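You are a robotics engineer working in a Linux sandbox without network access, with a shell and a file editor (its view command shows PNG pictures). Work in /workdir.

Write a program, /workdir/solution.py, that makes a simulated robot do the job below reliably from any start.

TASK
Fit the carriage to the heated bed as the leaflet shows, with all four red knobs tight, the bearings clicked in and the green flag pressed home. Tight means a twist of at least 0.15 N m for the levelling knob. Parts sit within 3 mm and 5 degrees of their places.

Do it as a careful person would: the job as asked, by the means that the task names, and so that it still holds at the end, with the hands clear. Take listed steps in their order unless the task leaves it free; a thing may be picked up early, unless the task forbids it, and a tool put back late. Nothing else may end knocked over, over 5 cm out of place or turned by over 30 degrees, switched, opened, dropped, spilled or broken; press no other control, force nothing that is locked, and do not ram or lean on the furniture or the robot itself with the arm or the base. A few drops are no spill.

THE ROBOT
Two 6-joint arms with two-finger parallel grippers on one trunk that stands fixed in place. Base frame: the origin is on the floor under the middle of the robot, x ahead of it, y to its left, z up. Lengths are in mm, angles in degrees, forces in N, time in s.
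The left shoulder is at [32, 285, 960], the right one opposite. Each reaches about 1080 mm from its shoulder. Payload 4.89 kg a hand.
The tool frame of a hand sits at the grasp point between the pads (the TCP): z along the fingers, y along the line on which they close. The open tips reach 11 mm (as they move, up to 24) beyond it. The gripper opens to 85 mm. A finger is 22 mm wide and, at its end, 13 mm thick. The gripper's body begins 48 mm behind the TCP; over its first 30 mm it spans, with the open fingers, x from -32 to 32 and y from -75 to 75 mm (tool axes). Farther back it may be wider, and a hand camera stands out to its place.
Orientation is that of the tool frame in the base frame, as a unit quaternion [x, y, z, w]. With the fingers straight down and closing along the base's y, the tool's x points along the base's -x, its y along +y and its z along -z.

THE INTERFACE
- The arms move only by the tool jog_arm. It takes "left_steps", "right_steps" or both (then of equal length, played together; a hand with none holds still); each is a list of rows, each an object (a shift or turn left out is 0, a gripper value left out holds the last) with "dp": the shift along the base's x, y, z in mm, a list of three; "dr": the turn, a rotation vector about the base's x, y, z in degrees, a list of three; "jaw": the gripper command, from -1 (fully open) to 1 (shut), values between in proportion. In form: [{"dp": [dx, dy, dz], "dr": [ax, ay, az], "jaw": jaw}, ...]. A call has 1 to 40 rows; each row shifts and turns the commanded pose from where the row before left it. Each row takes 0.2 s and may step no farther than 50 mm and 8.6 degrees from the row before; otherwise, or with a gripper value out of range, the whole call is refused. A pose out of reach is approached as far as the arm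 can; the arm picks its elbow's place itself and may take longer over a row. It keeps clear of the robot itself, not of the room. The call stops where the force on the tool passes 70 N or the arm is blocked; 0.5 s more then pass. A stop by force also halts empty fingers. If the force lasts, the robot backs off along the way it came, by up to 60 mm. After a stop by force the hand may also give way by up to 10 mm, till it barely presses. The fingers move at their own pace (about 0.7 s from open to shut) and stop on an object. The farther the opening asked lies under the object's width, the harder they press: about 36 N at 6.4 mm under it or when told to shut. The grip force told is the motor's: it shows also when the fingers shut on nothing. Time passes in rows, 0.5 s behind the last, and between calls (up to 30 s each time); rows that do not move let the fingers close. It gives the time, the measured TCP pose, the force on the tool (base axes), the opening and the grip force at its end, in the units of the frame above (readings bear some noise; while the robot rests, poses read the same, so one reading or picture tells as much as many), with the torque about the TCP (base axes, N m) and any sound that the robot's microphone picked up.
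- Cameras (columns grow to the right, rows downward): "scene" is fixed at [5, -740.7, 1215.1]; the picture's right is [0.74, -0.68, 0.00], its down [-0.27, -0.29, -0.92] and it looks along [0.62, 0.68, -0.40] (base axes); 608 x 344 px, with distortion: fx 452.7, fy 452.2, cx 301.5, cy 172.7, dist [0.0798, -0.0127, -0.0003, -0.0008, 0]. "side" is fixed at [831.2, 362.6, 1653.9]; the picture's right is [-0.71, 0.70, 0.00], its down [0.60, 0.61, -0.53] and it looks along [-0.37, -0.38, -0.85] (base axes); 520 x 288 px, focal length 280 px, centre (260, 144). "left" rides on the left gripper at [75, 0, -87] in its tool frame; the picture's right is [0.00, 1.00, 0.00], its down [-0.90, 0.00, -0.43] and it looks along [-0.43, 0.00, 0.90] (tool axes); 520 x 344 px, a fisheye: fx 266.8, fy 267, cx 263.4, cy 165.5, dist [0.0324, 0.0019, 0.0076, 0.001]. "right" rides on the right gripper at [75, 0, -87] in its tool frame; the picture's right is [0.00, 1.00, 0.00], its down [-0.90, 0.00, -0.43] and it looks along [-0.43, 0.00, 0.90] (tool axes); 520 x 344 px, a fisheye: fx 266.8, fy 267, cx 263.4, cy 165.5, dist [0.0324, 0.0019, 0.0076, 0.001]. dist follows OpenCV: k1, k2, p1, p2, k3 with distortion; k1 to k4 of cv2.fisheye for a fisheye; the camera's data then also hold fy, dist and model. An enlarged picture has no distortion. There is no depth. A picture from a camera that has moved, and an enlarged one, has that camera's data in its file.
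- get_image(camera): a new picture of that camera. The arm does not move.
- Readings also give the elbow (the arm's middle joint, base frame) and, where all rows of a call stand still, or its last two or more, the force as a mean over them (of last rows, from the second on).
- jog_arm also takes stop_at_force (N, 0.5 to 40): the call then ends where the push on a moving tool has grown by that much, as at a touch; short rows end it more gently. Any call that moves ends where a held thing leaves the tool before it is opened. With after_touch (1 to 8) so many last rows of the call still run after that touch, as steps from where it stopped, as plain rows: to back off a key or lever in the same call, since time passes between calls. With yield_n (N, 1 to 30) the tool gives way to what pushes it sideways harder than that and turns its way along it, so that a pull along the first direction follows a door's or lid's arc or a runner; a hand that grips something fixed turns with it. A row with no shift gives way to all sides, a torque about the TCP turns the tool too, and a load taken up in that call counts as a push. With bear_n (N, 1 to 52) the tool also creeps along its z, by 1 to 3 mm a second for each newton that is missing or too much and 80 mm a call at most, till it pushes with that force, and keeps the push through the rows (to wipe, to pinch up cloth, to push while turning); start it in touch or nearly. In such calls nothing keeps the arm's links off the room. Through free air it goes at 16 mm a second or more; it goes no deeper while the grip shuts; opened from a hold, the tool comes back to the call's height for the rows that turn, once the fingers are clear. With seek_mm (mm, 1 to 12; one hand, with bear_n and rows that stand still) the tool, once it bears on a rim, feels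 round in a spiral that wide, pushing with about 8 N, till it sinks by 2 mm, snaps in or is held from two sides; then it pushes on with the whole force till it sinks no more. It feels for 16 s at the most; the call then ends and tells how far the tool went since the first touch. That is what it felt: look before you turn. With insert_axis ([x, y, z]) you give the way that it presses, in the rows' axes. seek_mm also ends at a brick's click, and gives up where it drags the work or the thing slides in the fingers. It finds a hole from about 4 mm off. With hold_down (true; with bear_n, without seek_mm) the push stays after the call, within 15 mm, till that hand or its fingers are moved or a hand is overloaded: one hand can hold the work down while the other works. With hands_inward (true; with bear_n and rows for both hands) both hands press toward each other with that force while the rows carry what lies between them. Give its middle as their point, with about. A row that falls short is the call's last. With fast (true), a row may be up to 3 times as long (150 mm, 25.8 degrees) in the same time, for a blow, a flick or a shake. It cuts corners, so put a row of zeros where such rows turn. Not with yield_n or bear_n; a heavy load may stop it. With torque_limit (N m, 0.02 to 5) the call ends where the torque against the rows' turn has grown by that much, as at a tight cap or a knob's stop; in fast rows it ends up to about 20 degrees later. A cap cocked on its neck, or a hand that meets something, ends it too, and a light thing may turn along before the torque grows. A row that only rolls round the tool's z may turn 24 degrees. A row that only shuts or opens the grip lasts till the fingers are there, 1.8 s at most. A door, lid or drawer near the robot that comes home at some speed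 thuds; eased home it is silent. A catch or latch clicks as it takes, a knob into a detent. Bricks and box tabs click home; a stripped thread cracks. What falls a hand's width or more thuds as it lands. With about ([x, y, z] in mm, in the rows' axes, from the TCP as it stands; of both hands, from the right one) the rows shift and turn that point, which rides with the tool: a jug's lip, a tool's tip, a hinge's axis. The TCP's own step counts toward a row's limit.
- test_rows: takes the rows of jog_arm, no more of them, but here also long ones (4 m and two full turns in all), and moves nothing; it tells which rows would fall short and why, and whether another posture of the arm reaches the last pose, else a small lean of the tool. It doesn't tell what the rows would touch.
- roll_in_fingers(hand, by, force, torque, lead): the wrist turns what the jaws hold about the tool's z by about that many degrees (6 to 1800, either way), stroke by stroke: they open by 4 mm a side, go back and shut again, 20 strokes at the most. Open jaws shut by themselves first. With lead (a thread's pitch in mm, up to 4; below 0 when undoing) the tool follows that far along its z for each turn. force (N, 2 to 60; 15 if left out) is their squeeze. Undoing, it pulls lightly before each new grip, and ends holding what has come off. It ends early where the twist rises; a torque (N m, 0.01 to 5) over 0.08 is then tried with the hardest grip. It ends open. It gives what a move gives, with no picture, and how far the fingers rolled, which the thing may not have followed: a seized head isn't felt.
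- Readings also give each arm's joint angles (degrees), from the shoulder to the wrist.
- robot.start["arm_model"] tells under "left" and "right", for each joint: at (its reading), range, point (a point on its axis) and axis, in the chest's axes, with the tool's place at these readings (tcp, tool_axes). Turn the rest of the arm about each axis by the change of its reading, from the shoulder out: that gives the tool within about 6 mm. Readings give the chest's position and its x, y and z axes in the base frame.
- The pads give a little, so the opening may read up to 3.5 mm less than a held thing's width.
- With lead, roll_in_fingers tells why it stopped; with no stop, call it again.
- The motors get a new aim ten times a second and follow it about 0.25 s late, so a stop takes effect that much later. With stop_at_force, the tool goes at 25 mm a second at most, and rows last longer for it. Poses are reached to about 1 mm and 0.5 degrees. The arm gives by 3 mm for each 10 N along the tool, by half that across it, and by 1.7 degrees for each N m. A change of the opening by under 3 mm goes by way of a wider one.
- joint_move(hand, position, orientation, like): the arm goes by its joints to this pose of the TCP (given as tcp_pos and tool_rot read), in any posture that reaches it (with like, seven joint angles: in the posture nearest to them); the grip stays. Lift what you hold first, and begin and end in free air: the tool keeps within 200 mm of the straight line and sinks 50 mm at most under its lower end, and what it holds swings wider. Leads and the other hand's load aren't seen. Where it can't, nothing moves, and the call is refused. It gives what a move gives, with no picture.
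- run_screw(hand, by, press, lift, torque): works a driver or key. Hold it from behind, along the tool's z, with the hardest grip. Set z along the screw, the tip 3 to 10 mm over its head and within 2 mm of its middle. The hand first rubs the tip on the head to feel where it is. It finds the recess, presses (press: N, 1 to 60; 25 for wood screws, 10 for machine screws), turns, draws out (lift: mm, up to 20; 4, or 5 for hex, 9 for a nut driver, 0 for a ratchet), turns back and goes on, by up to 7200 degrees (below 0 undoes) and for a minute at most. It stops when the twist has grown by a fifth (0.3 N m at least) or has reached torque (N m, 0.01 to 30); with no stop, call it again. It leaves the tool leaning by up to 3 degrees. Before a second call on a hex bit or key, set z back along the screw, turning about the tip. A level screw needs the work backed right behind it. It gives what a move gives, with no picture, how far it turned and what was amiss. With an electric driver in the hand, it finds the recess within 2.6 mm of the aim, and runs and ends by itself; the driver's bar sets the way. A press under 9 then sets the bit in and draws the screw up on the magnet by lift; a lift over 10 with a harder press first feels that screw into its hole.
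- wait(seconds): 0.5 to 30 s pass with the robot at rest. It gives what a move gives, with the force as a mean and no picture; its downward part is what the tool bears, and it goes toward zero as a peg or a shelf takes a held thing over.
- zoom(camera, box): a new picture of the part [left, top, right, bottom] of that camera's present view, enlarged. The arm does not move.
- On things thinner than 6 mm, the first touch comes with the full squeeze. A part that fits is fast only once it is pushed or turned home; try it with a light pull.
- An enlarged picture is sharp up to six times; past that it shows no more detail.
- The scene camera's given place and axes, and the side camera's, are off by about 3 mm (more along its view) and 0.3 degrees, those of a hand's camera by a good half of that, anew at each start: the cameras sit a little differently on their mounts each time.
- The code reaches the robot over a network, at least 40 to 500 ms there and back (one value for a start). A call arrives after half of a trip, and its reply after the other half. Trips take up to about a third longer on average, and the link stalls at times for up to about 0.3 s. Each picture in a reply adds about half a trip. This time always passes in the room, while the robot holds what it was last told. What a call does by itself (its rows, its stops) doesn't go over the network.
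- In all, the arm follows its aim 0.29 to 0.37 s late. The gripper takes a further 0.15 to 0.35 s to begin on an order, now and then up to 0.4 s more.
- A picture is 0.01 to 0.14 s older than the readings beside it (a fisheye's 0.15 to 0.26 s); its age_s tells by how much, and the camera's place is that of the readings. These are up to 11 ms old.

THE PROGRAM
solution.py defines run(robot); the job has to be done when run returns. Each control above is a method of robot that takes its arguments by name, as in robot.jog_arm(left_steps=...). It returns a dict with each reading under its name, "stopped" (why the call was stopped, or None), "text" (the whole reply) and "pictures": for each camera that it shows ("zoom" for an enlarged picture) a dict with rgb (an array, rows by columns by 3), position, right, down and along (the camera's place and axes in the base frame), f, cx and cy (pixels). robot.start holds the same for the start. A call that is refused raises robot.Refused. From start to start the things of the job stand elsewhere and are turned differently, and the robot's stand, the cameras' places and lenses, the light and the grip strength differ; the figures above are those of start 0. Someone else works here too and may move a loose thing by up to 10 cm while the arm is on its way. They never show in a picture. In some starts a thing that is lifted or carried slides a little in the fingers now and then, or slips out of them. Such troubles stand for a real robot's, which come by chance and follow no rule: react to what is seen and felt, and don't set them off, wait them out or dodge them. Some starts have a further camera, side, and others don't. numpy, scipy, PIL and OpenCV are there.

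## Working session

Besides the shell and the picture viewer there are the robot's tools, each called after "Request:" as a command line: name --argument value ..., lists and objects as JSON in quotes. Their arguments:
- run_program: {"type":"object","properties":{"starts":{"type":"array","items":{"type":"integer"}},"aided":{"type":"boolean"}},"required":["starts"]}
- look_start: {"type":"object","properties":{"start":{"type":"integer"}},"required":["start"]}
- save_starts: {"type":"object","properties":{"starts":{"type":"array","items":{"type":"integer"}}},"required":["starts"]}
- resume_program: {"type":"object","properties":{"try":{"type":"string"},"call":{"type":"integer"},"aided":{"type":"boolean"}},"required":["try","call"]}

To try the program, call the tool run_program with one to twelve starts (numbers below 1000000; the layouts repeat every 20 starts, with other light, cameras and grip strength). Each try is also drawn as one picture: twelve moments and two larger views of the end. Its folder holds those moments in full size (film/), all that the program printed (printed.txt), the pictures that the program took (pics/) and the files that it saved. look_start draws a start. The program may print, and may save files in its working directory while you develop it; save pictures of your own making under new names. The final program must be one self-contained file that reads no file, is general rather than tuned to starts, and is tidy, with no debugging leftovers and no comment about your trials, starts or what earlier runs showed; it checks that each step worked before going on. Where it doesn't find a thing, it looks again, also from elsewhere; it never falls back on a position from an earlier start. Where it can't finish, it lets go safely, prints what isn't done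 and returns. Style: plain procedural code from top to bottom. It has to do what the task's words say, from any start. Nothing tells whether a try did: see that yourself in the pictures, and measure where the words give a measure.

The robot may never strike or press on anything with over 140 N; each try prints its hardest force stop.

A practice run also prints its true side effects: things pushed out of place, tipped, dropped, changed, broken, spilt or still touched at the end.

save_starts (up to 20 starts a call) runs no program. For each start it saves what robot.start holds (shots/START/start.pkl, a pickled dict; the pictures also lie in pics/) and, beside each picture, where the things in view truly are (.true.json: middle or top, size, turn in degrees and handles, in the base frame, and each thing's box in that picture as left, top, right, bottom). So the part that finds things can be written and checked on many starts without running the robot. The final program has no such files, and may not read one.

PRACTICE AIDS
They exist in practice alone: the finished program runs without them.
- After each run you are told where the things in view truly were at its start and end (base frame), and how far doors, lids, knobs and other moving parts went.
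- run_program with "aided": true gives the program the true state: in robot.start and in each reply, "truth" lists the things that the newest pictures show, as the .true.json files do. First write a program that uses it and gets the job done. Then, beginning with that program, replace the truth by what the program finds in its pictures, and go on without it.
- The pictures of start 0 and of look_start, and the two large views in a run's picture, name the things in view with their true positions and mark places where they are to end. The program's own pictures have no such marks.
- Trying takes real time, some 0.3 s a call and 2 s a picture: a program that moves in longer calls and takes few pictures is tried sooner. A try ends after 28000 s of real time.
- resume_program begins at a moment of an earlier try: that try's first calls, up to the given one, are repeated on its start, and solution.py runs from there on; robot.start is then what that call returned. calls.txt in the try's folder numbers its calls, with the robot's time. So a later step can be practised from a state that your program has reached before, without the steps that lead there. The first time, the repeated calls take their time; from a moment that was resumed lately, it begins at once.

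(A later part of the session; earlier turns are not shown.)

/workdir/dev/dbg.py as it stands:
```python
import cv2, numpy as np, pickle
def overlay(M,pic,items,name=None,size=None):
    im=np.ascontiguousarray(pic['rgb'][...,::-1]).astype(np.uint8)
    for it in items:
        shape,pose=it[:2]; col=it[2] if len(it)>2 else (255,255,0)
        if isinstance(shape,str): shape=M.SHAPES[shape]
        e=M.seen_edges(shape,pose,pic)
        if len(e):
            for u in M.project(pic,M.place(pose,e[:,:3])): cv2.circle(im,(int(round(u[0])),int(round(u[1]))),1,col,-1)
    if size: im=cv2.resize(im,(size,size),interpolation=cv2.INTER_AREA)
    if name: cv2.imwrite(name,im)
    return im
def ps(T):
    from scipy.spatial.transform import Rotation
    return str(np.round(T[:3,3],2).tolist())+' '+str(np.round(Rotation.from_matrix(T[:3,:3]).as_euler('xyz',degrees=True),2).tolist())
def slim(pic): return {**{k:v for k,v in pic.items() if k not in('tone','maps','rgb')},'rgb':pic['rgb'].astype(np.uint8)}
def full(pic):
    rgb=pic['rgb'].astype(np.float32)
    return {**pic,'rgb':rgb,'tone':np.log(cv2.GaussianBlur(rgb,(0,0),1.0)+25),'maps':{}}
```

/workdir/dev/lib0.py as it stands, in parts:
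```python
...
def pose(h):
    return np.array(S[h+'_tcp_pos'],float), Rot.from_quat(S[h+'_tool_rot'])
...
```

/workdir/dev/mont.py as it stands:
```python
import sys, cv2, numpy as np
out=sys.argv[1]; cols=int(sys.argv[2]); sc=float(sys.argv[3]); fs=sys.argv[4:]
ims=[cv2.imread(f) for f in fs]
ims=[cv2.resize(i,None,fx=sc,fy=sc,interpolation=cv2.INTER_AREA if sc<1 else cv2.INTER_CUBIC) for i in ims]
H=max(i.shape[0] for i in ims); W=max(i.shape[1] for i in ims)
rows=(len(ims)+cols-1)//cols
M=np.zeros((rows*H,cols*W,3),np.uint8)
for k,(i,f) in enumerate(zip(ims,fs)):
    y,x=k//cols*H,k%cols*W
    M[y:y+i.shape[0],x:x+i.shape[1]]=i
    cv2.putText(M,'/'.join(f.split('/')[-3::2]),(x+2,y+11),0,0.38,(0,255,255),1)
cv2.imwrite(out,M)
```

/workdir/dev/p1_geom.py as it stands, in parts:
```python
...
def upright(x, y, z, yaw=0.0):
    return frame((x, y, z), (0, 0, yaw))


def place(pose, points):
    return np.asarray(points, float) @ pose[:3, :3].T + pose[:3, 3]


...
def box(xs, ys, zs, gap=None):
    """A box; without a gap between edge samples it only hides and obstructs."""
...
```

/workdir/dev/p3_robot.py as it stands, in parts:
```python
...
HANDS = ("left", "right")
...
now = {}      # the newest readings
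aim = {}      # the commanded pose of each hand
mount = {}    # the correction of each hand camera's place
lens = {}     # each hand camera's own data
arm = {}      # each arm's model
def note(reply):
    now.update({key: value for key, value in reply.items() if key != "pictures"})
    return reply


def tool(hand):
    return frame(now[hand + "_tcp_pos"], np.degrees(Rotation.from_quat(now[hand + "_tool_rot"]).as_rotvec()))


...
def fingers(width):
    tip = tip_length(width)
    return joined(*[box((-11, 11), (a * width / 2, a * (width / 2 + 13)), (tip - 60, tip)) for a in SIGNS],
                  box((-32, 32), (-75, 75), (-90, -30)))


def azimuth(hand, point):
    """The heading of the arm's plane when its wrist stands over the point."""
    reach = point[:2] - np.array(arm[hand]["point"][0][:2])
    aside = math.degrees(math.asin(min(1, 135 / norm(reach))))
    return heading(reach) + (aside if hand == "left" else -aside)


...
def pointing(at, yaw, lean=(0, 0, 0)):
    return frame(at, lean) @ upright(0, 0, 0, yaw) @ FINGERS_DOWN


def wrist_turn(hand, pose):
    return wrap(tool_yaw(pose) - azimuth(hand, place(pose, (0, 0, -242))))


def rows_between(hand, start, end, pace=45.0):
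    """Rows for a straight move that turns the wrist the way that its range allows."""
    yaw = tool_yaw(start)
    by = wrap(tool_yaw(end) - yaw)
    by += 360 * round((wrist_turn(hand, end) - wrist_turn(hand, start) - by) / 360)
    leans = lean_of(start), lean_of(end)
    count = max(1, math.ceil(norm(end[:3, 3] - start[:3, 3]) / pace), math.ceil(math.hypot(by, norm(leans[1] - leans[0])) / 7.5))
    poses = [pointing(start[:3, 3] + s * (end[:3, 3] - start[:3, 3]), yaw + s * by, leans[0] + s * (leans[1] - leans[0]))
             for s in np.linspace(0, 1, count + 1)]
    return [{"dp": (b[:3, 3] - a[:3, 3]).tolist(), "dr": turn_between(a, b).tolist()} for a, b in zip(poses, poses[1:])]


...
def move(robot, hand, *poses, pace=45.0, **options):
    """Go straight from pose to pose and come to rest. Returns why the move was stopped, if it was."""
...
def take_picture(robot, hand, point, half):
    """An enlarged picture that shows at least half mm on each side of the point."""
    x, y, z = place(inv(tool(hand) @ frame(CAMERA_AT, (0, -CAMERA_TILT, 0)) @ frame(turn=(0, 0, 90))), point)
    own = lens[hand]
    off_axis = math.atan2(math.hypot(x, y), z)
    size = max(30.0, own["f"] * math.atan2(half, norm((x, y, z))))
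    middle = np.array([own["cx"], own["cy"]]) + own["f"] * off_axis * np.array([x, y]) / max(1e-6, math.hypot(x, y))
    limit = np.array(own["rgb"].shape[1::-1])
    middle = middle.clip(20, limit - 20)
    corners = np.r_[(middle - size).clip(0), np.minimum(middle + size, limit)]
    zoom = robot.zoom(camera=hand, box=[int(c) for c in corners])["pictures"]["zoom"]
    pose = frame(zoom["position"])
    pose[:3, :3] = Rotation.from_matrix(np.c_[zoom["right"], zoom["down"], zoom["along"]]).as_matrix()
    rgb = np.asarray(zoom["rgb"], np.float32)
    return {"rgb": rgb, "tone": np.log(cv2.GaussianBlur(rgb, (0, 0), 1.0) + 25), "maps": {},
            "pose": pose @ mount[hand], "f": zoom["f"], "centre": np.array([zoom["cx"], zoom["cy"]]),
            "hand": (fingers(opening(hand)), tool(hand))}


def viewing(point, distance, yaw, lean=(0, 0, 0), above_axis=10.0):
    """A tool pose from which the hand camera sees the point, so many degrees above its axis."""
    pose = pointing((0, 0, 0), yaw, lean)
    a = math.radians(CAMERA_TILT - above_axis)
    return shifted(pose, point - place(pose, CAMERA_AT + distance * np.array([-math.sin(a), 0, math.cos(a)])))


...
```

```bash
cd /workdir; head -62 runs/008_start0/printed.txt | cut -c1-200 | sed 's/the force on the tool changed.*//'; ls runs/008_start0 | tr '\n' ' '; python3 dev/mont.py /tmp/m.png 6 0.5 runs/008_start0/ov*.png
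```

```text
calib right [445.62, 20.04, 739.64] [0.02, 0.05, -89.98] [-1.26, -0.44, -1.21] [-0.01, -0.08, -0.03] 0.9638865004299226
calib left [446.27, 18.9, 740.47] [0.0, 0.05, -89.88] [0.06, -0.09, -1.31] [-0.04, 0.02, 0.03] 0.9770797962648556
strain relief [566.75, 244.07, 740.47] [-0.0, 0.0, -90.16] 0.7612536549568176 0.9191919191919192
None
    74.4 [573.0, 231.8, 772.7] [1.2, 0.4, 0.0] [-0.12, 0.12, 0.25] [-0.03, -0.02, 0.0] 13.8 36.0 []
    76.7 [573.4, 232.5, 841.9] [0.5, 0.1, 0.6] [0.01, 0.24, -0.1] [-0.02, 0.01, 0.01] 13.8 35.6 []
inhand [12.27, -6.34, 32.21] [179.84, 0.0, -179.84] -> [11.78, -4.94, 32.54] [179.82, 2.95, 179.18] 0.9272727272727272
inhand [11.78, -4.94, 32.54] [179.82, 2.95, 179.18] -> [11.93, -5.07, 32.16] [179.77, 1.49, 179.15] 0.9459459459459459
goal [529.92, 75.21, 778.39] [179.79, -1.54, 89.27] at [530.1, 75.8, 817.7] [179.92, -1.86, 89.68]
    96.3 [530.2, 74.5, 778.6] [0.2, 0.0, 1.3] [-0.18, 0.22, 0.2] [-0.02, 0.01, -0.02] 13.8 35.9 ["stopped in row 29 (left hand): 
short by [ 0.28 -0.71  0.21]
    98.2 [530.2, 74.5, 778.6] [-0.2, 0.1, 0.0] [0.09, 0.17, 0.07] [0.0, -0.02, 0.02] 19.9 0.1 []
    100.8 [530.1, 74.2, 849.3] [0.5, -1.3, -0.8] [-0.26, 0.07, -0.09] [-0.02, -0.01, 0.01] 20.5 0.1 []
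short spacer [669.13, -126.5, 746.64] [0.0, 0.0, -117.0] 0.6493164896965027 0.810126582278481
None
    130.4 [669.4, -126.9, 766.6] [0.3, -0.6, -0.6] [0.13, -0.1, -0.06] [-0.02, 0.01, -0.01] 0.1 29.2 []
    132.6 [669.4, -126.9, 836.0] [-1.1, 0.1, -0.1] [-0.15, -0.17, 0.3] [-0.02, 0.02, 0.01] 0.1 29.5 []
inhand [0.19, 0.48, 19.96] [-179.9, -0.31, -63.12] -> [0.19, 0.48, 19.96] [-179.9, -0.31, -63.12] 0.0
inhand [0.19, 0.48, 19.96] [-179.9, -0.31, -63.12] -> [0.19, 0.48, 19.96] [-179.9, -0.31, -63.12] 0.0
goal [523.24, 97.69, 776.69] [180.0, 0.0, 115.0] at [523.2, 98.0, 811.8] [180.0, 0.0, 115.0]
    148.9 [522.5, 98.6, 806.0] [0.1, 0.4, 1.5] [0.1, -0.13, -0.33] [0.01, -0.02, 0.0] 0.1 28.8 ["stopped in row 8 (right hand): 
short by [-0.74  0.91 29.31]
    150.8 [522.5, 98.6, 806.0] [-0.1, 0.8, 0.9] [0.11, -0.04, 0.08] [0.02, -0.02, 0.0] 22.3 0.1 []
    153.4 [522.9, 100.0, 874.7] [0.1, -0.5, 0.3] [-0.18, 0.18, -0.1] [0.01, -0.01, 0.01] 22.3 0.1 []
long spacer [332.87, -199.39, 748.64] [-0.0, -0.0, 62.0] 0.8698025941848755 0.8953488372093024
None
    175.9 [332.9, -199.2, 767.0] [0.9, 0.4, -0.3] [-0.07, 0.03, 0.0] [-0.05, 0.0, 0.02] 15.6 36.1 []
    178.1 [333.8, -199.3, 836.3] [0.1, 0.0, -0.1] [-0.34, -0.1, 0.35] [-0.01, -0.02, -0.02] 15.6 36.2 []
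inhand [0.14, -0.16, 18.36] [-179.64, -0.06, 117.88] -> [-0.35, -0.34, 18.51] [179.16, 0.41, 117.89] 1.0
inhand [-0.35, -0.34, 18.51] [179.16, 0.41, 117.89] -> [-0.45, -0.48, 18.64] [178.91, 0.38, 117.9] 1.0
goal [523.2, -57.46, 773.24] [180.0, 0.0, 180.0] at [523.2, -57.2, 811.9] [-180.0, 0.34, -179.66]
    193.7 [523.2, -57.5, 806.9] [0.8, -0.1, 0.2] [0.09, 0.11, 0.0] [0.01, 0.0, -0.02] 15.6 36.3 ["stopped in row 7 (right hand): 
short by [ 0.   -0.04 33.66]
    195.6 [523.2, -57.5, 806.9] [0.4, 0.0, 0.4] [0.14, -0.1, -0.1] [-0.01, 0.01, 0.04] 22.0 0.1 []
    198.2 [523.5, -57.8, 877.1] [0.2, -0.6, -0.2] [0.07, 0.16, 0.01] [0.04, -0.01, 0.01] 22.0 0.0 []
long spacer [422.42, -113.43, 748.64] [-0.0, 0.0, 120.0] 0.86861652135849 0.8823529411764706
None
    213.5 [422.3, -113.6, 766.4] [-0.5, -0.6, 0.4] [-0.43, -0.14, 0.02] [0.02, -0.02, 0.01] 16.1 36.0 []
    215.8 [422.9, -114.0, 837.5] [0.5, -0.9, -0.5] [-0.06, -0.21, 0.23] [0.01, -0.01, -0.02] 16.1 35.2 []
inhand [-0.05, 0.13, 17.76] [-179.74, 0.02, 59.88] -> [-1.04, -0.34, 17.92] [178.84, -0.79, 59.89] 0.9736842105263158
inhand [-1.04, -0.34, 17.92] [178.84, -0.79, 59.89] -> [-1.45, -0.78, 18.0] [179.03, -0.76, 59.89] 1.0
goal [366.2, -57.22, 772.54] [180.0, 0.0, 180.0] at [365.9, -57.4, 810.8] [-179.77, -0.23, 179.66]
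    230.6 [366.4, -57.3, 806.6] [0.5, 0.6, 0.9] [-0.1, -0.27, -0.03] [-0.02, -0.04, 0.04] 16.1 35.9 ["stopped in row 6 (right hand): 
short by [ 0.2  -0.08 34.06]
    232.2 [365.7, -56.6, 806.6] [0.4, -0.4, -0.9] [0.29, 0.04, 0.0] [0.01, 0.04, 0.03] 22.2 0.1 []
    234.8 [365.7, -56.8, 876.8] [-0.1, 0.0, 0.0] [-0.24, -0.09, 0.0] [-0.01, 0.02, -0.03] 22.2 0.0 []
long spacer [477.33, -296.92, 748.64] [-0.0, -0.0, 11.0] 0.8667316436767578 0.8352941176470589
None
    256.4 [477.8, -297.1, 767.2] [0.2, -0.8, 0.8] [0.14, 0.1, 0.05] [0.0, -0.02, 0.01] 15.9 35.6 []
    258.6 [478.1, -297.6, 836.3] [0.0, 0.0, -0.8] [-0.51, 0.07, 0.18] [0.01, -0.01, -0.01] 15.9 36.3 []
inhand [0.32, 0.22, 18.57] [-179.97, 0.47, 169.11] -> [-0.59, -0.5, 18.64] [179.61, 2.06, 169.12] 0.9743589743589743
inhand [-0.59, -0.5, 18.64] [179.61, 2.06, 169.12] -> [-0.56, -0.41, 18.64] [179.99, 0.49, 169.12] 0.9743589743589743
goal [367.03, 98.41, 773.32] [180.0, 0.0, 180.0] at [366.6, 98.7, 812.3] [179.89, 0.34, -179.89]
    279.4 [367.3, 98.3, 772.7] [-0.6, -0.5, 0.5] [-0.07, 0.12, -0.33] [-0.02, 0.01, 0.0] 15.9 36.5 ["stopped in row 29 (right hand): 
short by [ 0.27 -0.11 -0.62]
    281.2 [367.3, 98.3, 772.7] [0.1, 0.5, 0.7] [0.29, 0.02, 0.18] [-0.02, 0.02, 0.01] 22.2 0.2 []
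    283.9 [368.4, 98.0, 842.9] [0.7, -0.6, -0.4] [-0.09, -0.03, 0.1] [0.02, 0.01, 0.04] 22.2 0.1 []
carriage [436.0, 268.36, 740.47] [0.0, -0.0, 174.99] 0.6989593505859375 0.9123134328358209
None
    310.4 [436.0, 267.9, 772.0] [-0.2, -0.4, 4.8] [-0.16, 0.14, 0.63] [0.02, 0.49, -0.09] 36.2 35.9 []
    312.7 [436.6, 269.3, 841.9] [-0.7, -0.4, -2.3] [-0.28, 0.04, -2.53] [-0.02, -0.03, 0.0] 36.2 35.3 []
inhand [0.54, -0.22, 31.52] [179.85, 0.33, -89.93] -> [0.17, 1.06, 31.41] [-179.73, 0.49, -89.86] 0.7924528301886793
calls.txt film film.png ov01.png ov02.png ov03.png ov04.png ov05.png ov06.png ov07.png ov08.png ov09.png ov10.png ov11.png ov12.png ov13.png ov14.png ov15.png ov16.png ov17.png ov18.png ov19.png ov20.png ov21.png ov22.png ov23.png ov24.png ov25.png ov26.png ov27.png ov28.png ov29.png ov30.png ov31.png ov32.png pics printed.txt solution.py 
```

View /tmp/m.png

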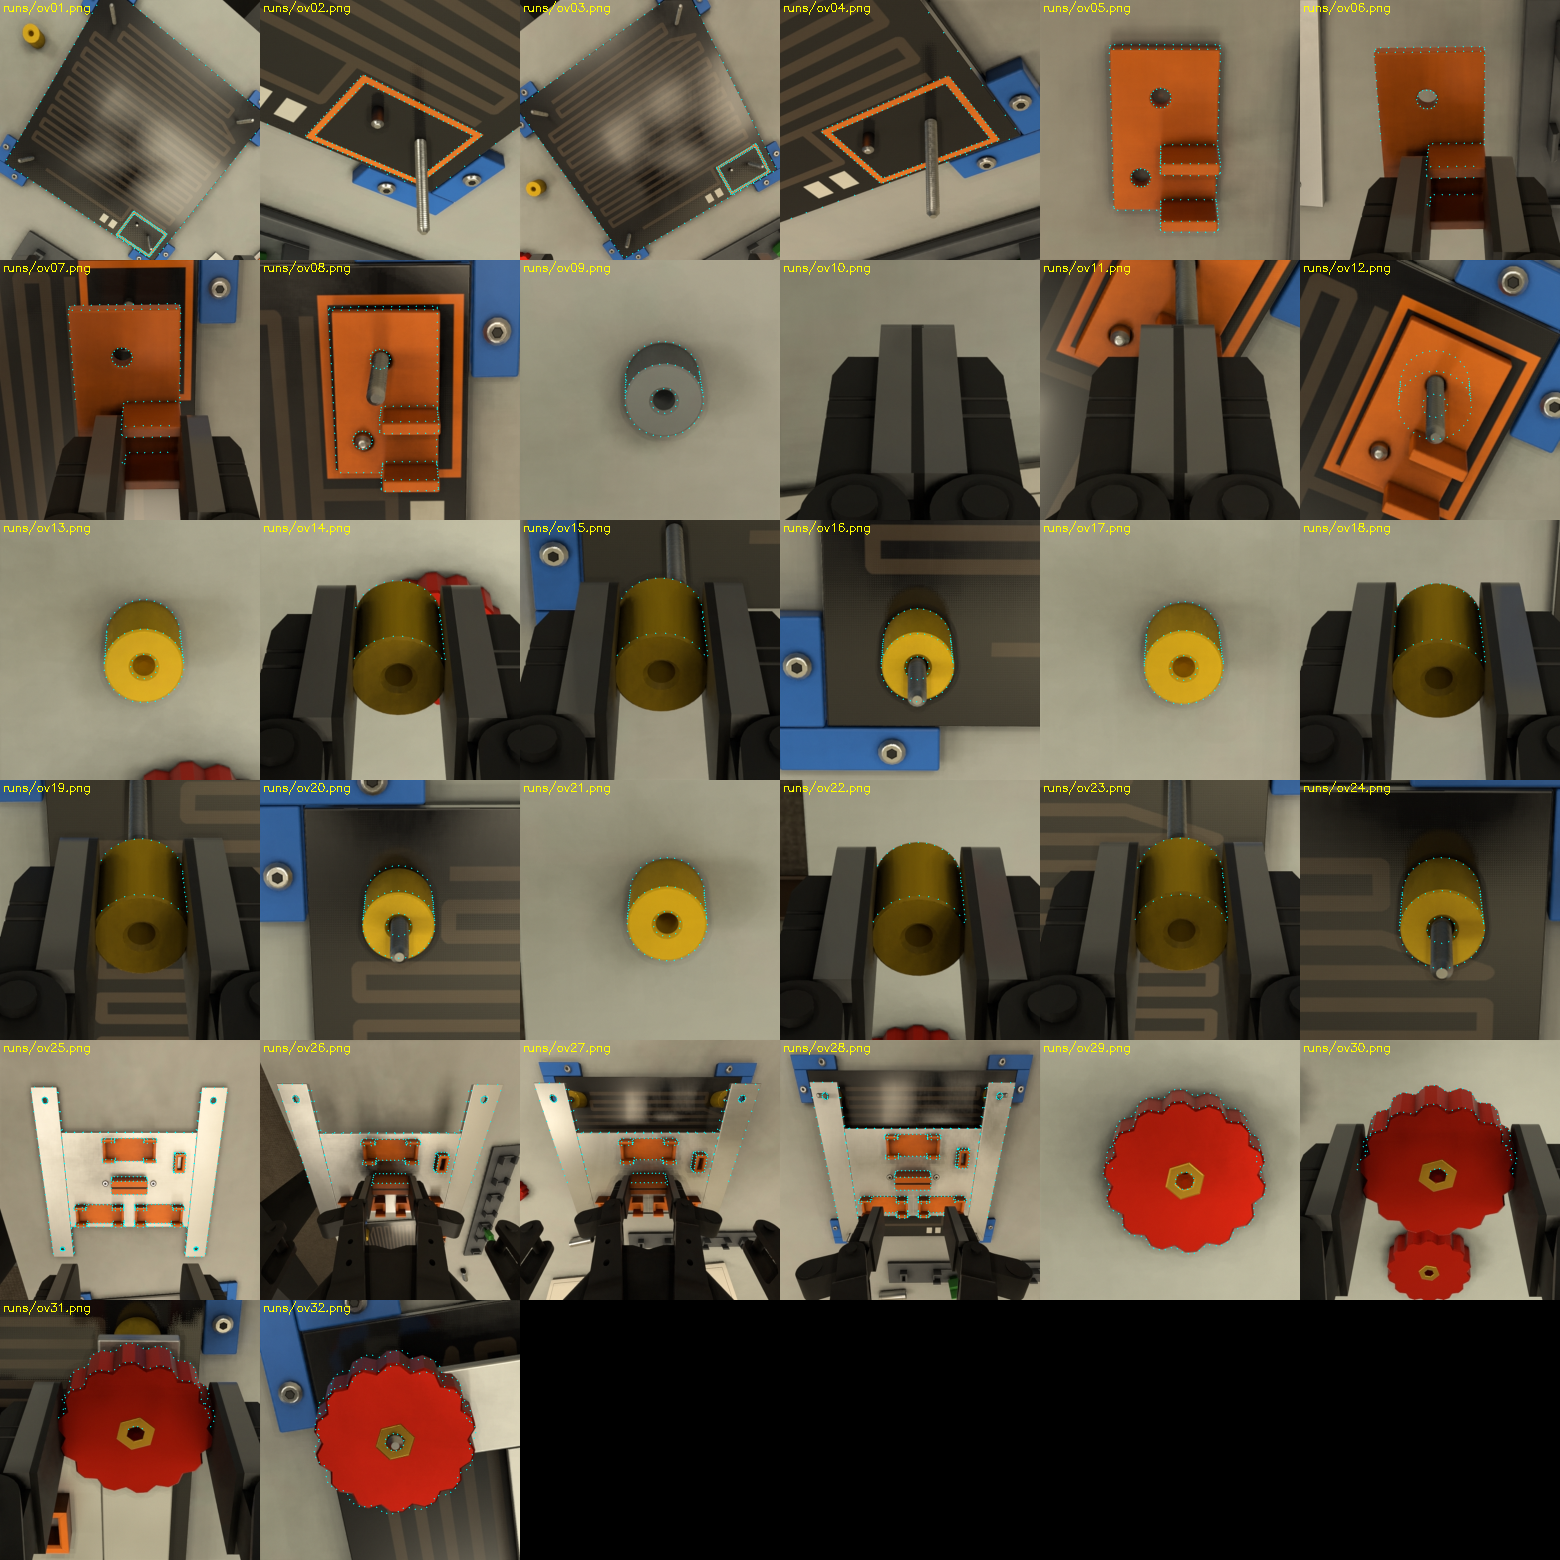

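```bash
cd /workdir; python3 - <<'E'
s=open('dev/p3_robot.py').read()
s=s.replace("box((-32, 32), (-75, 75), (-90, -30)))","box((-32, 32), (-75, 75), (-78, -48)))")
s=s.replace("math.asin(min(1, 135 / norm(reach)))","math.asin(min(1, 134 / norm(reach)))")
s=s.replace('''def rows_between(''','''def stretch(hand, pose):
    """How far the elbow has to span, from the shoulder to the wrist, for this tool pose."""
    wrist = place(pose, (0, 0, -242))
    outward, across = upright(0, 0, 0, azimuth(hand, wrist))[:3, :2].T
    link = np.cross(across, pose[:3, 2])
    span = wrist + 100 * link / norm(link) - np.add(now["chest position"], arm[hand]["point"][0])
    return math.hypot(span @ outward, span[2]) * (1 if span @ outward > 0 else -1)


def in_reach(hand, pose):
    return 170 < stretch(hand, pose) < 805 and abs(wrist_turn(hand, pose)) < 160


def rows_between(''')
open('dev/p3_robot.py','w').write(s)
E
cat > dev/x2.py <<'E'

import sys; sys.path.insert(0,'/workdir/dev')
from dbg import *
def travel(robot,h,T,z=860):
    a=aim[h].copy(); b=T.copy(); z=max(z,a[2,3],b[2,3]); a[2,3]=z; b[2,3]=z
    s=move(robot,h,a,b,T)
    if s or norm(tool(h)[:3,3]-T[:3,3])>4: print('STOP',s,ps(T),ps(tool(h)))
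def park(robot,h): travel(robot,h,pointing((380,640*(1 if h=='left' else -1),1080),0))
def high_view(h,P,yaw,d=400):
    across=upright(0,0,0,azimuth(h,P))[:3,1]; own=upright(0,0,0,yaw)[:3,1]
    for tip in (0,8,-8,16,-16,24,32,40):
        T=viewing(P,d/math.cos(math.radians(tip)),yaw,12*own-tip*across,13.5)
        if in_reach(h,T): return T
def run(robot):
    note(robot.start)
    for h in HANDS:
        aim[h]=tool(h); mount[h]=np.eye(4); lens[h]=robot.start['pictures'][h]; arm[h]=robot.start['arm_model'][h]
    out={'over':[],'tiles':[],'close':[]}
    park(robot,'right')
    P=np.array([500,50,740.]); travel(robot,'left',high_view('left',P,0,500),1080)
    pic=take_picture(robot,'left',P,330); out['over'].append(slim(pic))
    tr=now['truth']; tr=tr['things'] if isinstance(tr,dict) else tr
    b=[t for t in tr if t['name']=='heated bed'][0]; bed=upright(b['centre'][0],b['centre'][1],740,b['yaw']); out['bed']=bed
    things={}
    for h,xy in (('left',((0,-30),(0,230),(-280,230),(-280,-30))),('right',((280,-30),(280,230)))):
        for x,y in xy:
            P=place(bed,(x,y,0)); T=high_view(h,P,b['yaw']+90)
            if T is None: print('no view',x,y); continue
            travel(robot,h,T,1060); out['tiles'].append(slim(take_picture(robot,h,P,160)))
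            tr=now['truth']=robot.wait(seconds=0.5).get('truth') if 0 else now['truth']
        park(robot,h)
    out['t']=now['t']
    pickle.dump(out,open('survey.pkl','wb'))
E
sed -i 's/zoom = robot.zoom(camera=hand, box=\[int(c) for c in corners\])\["pictures"\]\["zoom"\]/zoom = note(robot.zoom(camera=hand, box=[int(c) for c in corners]))["pictures"]["zoom"]/' dev/p3_robot.py
cat dev/p1_geom.py dev/p2_fit.py dev/p3_robot.py dev/x2.py > solution.py
```

```text
(no output)
```

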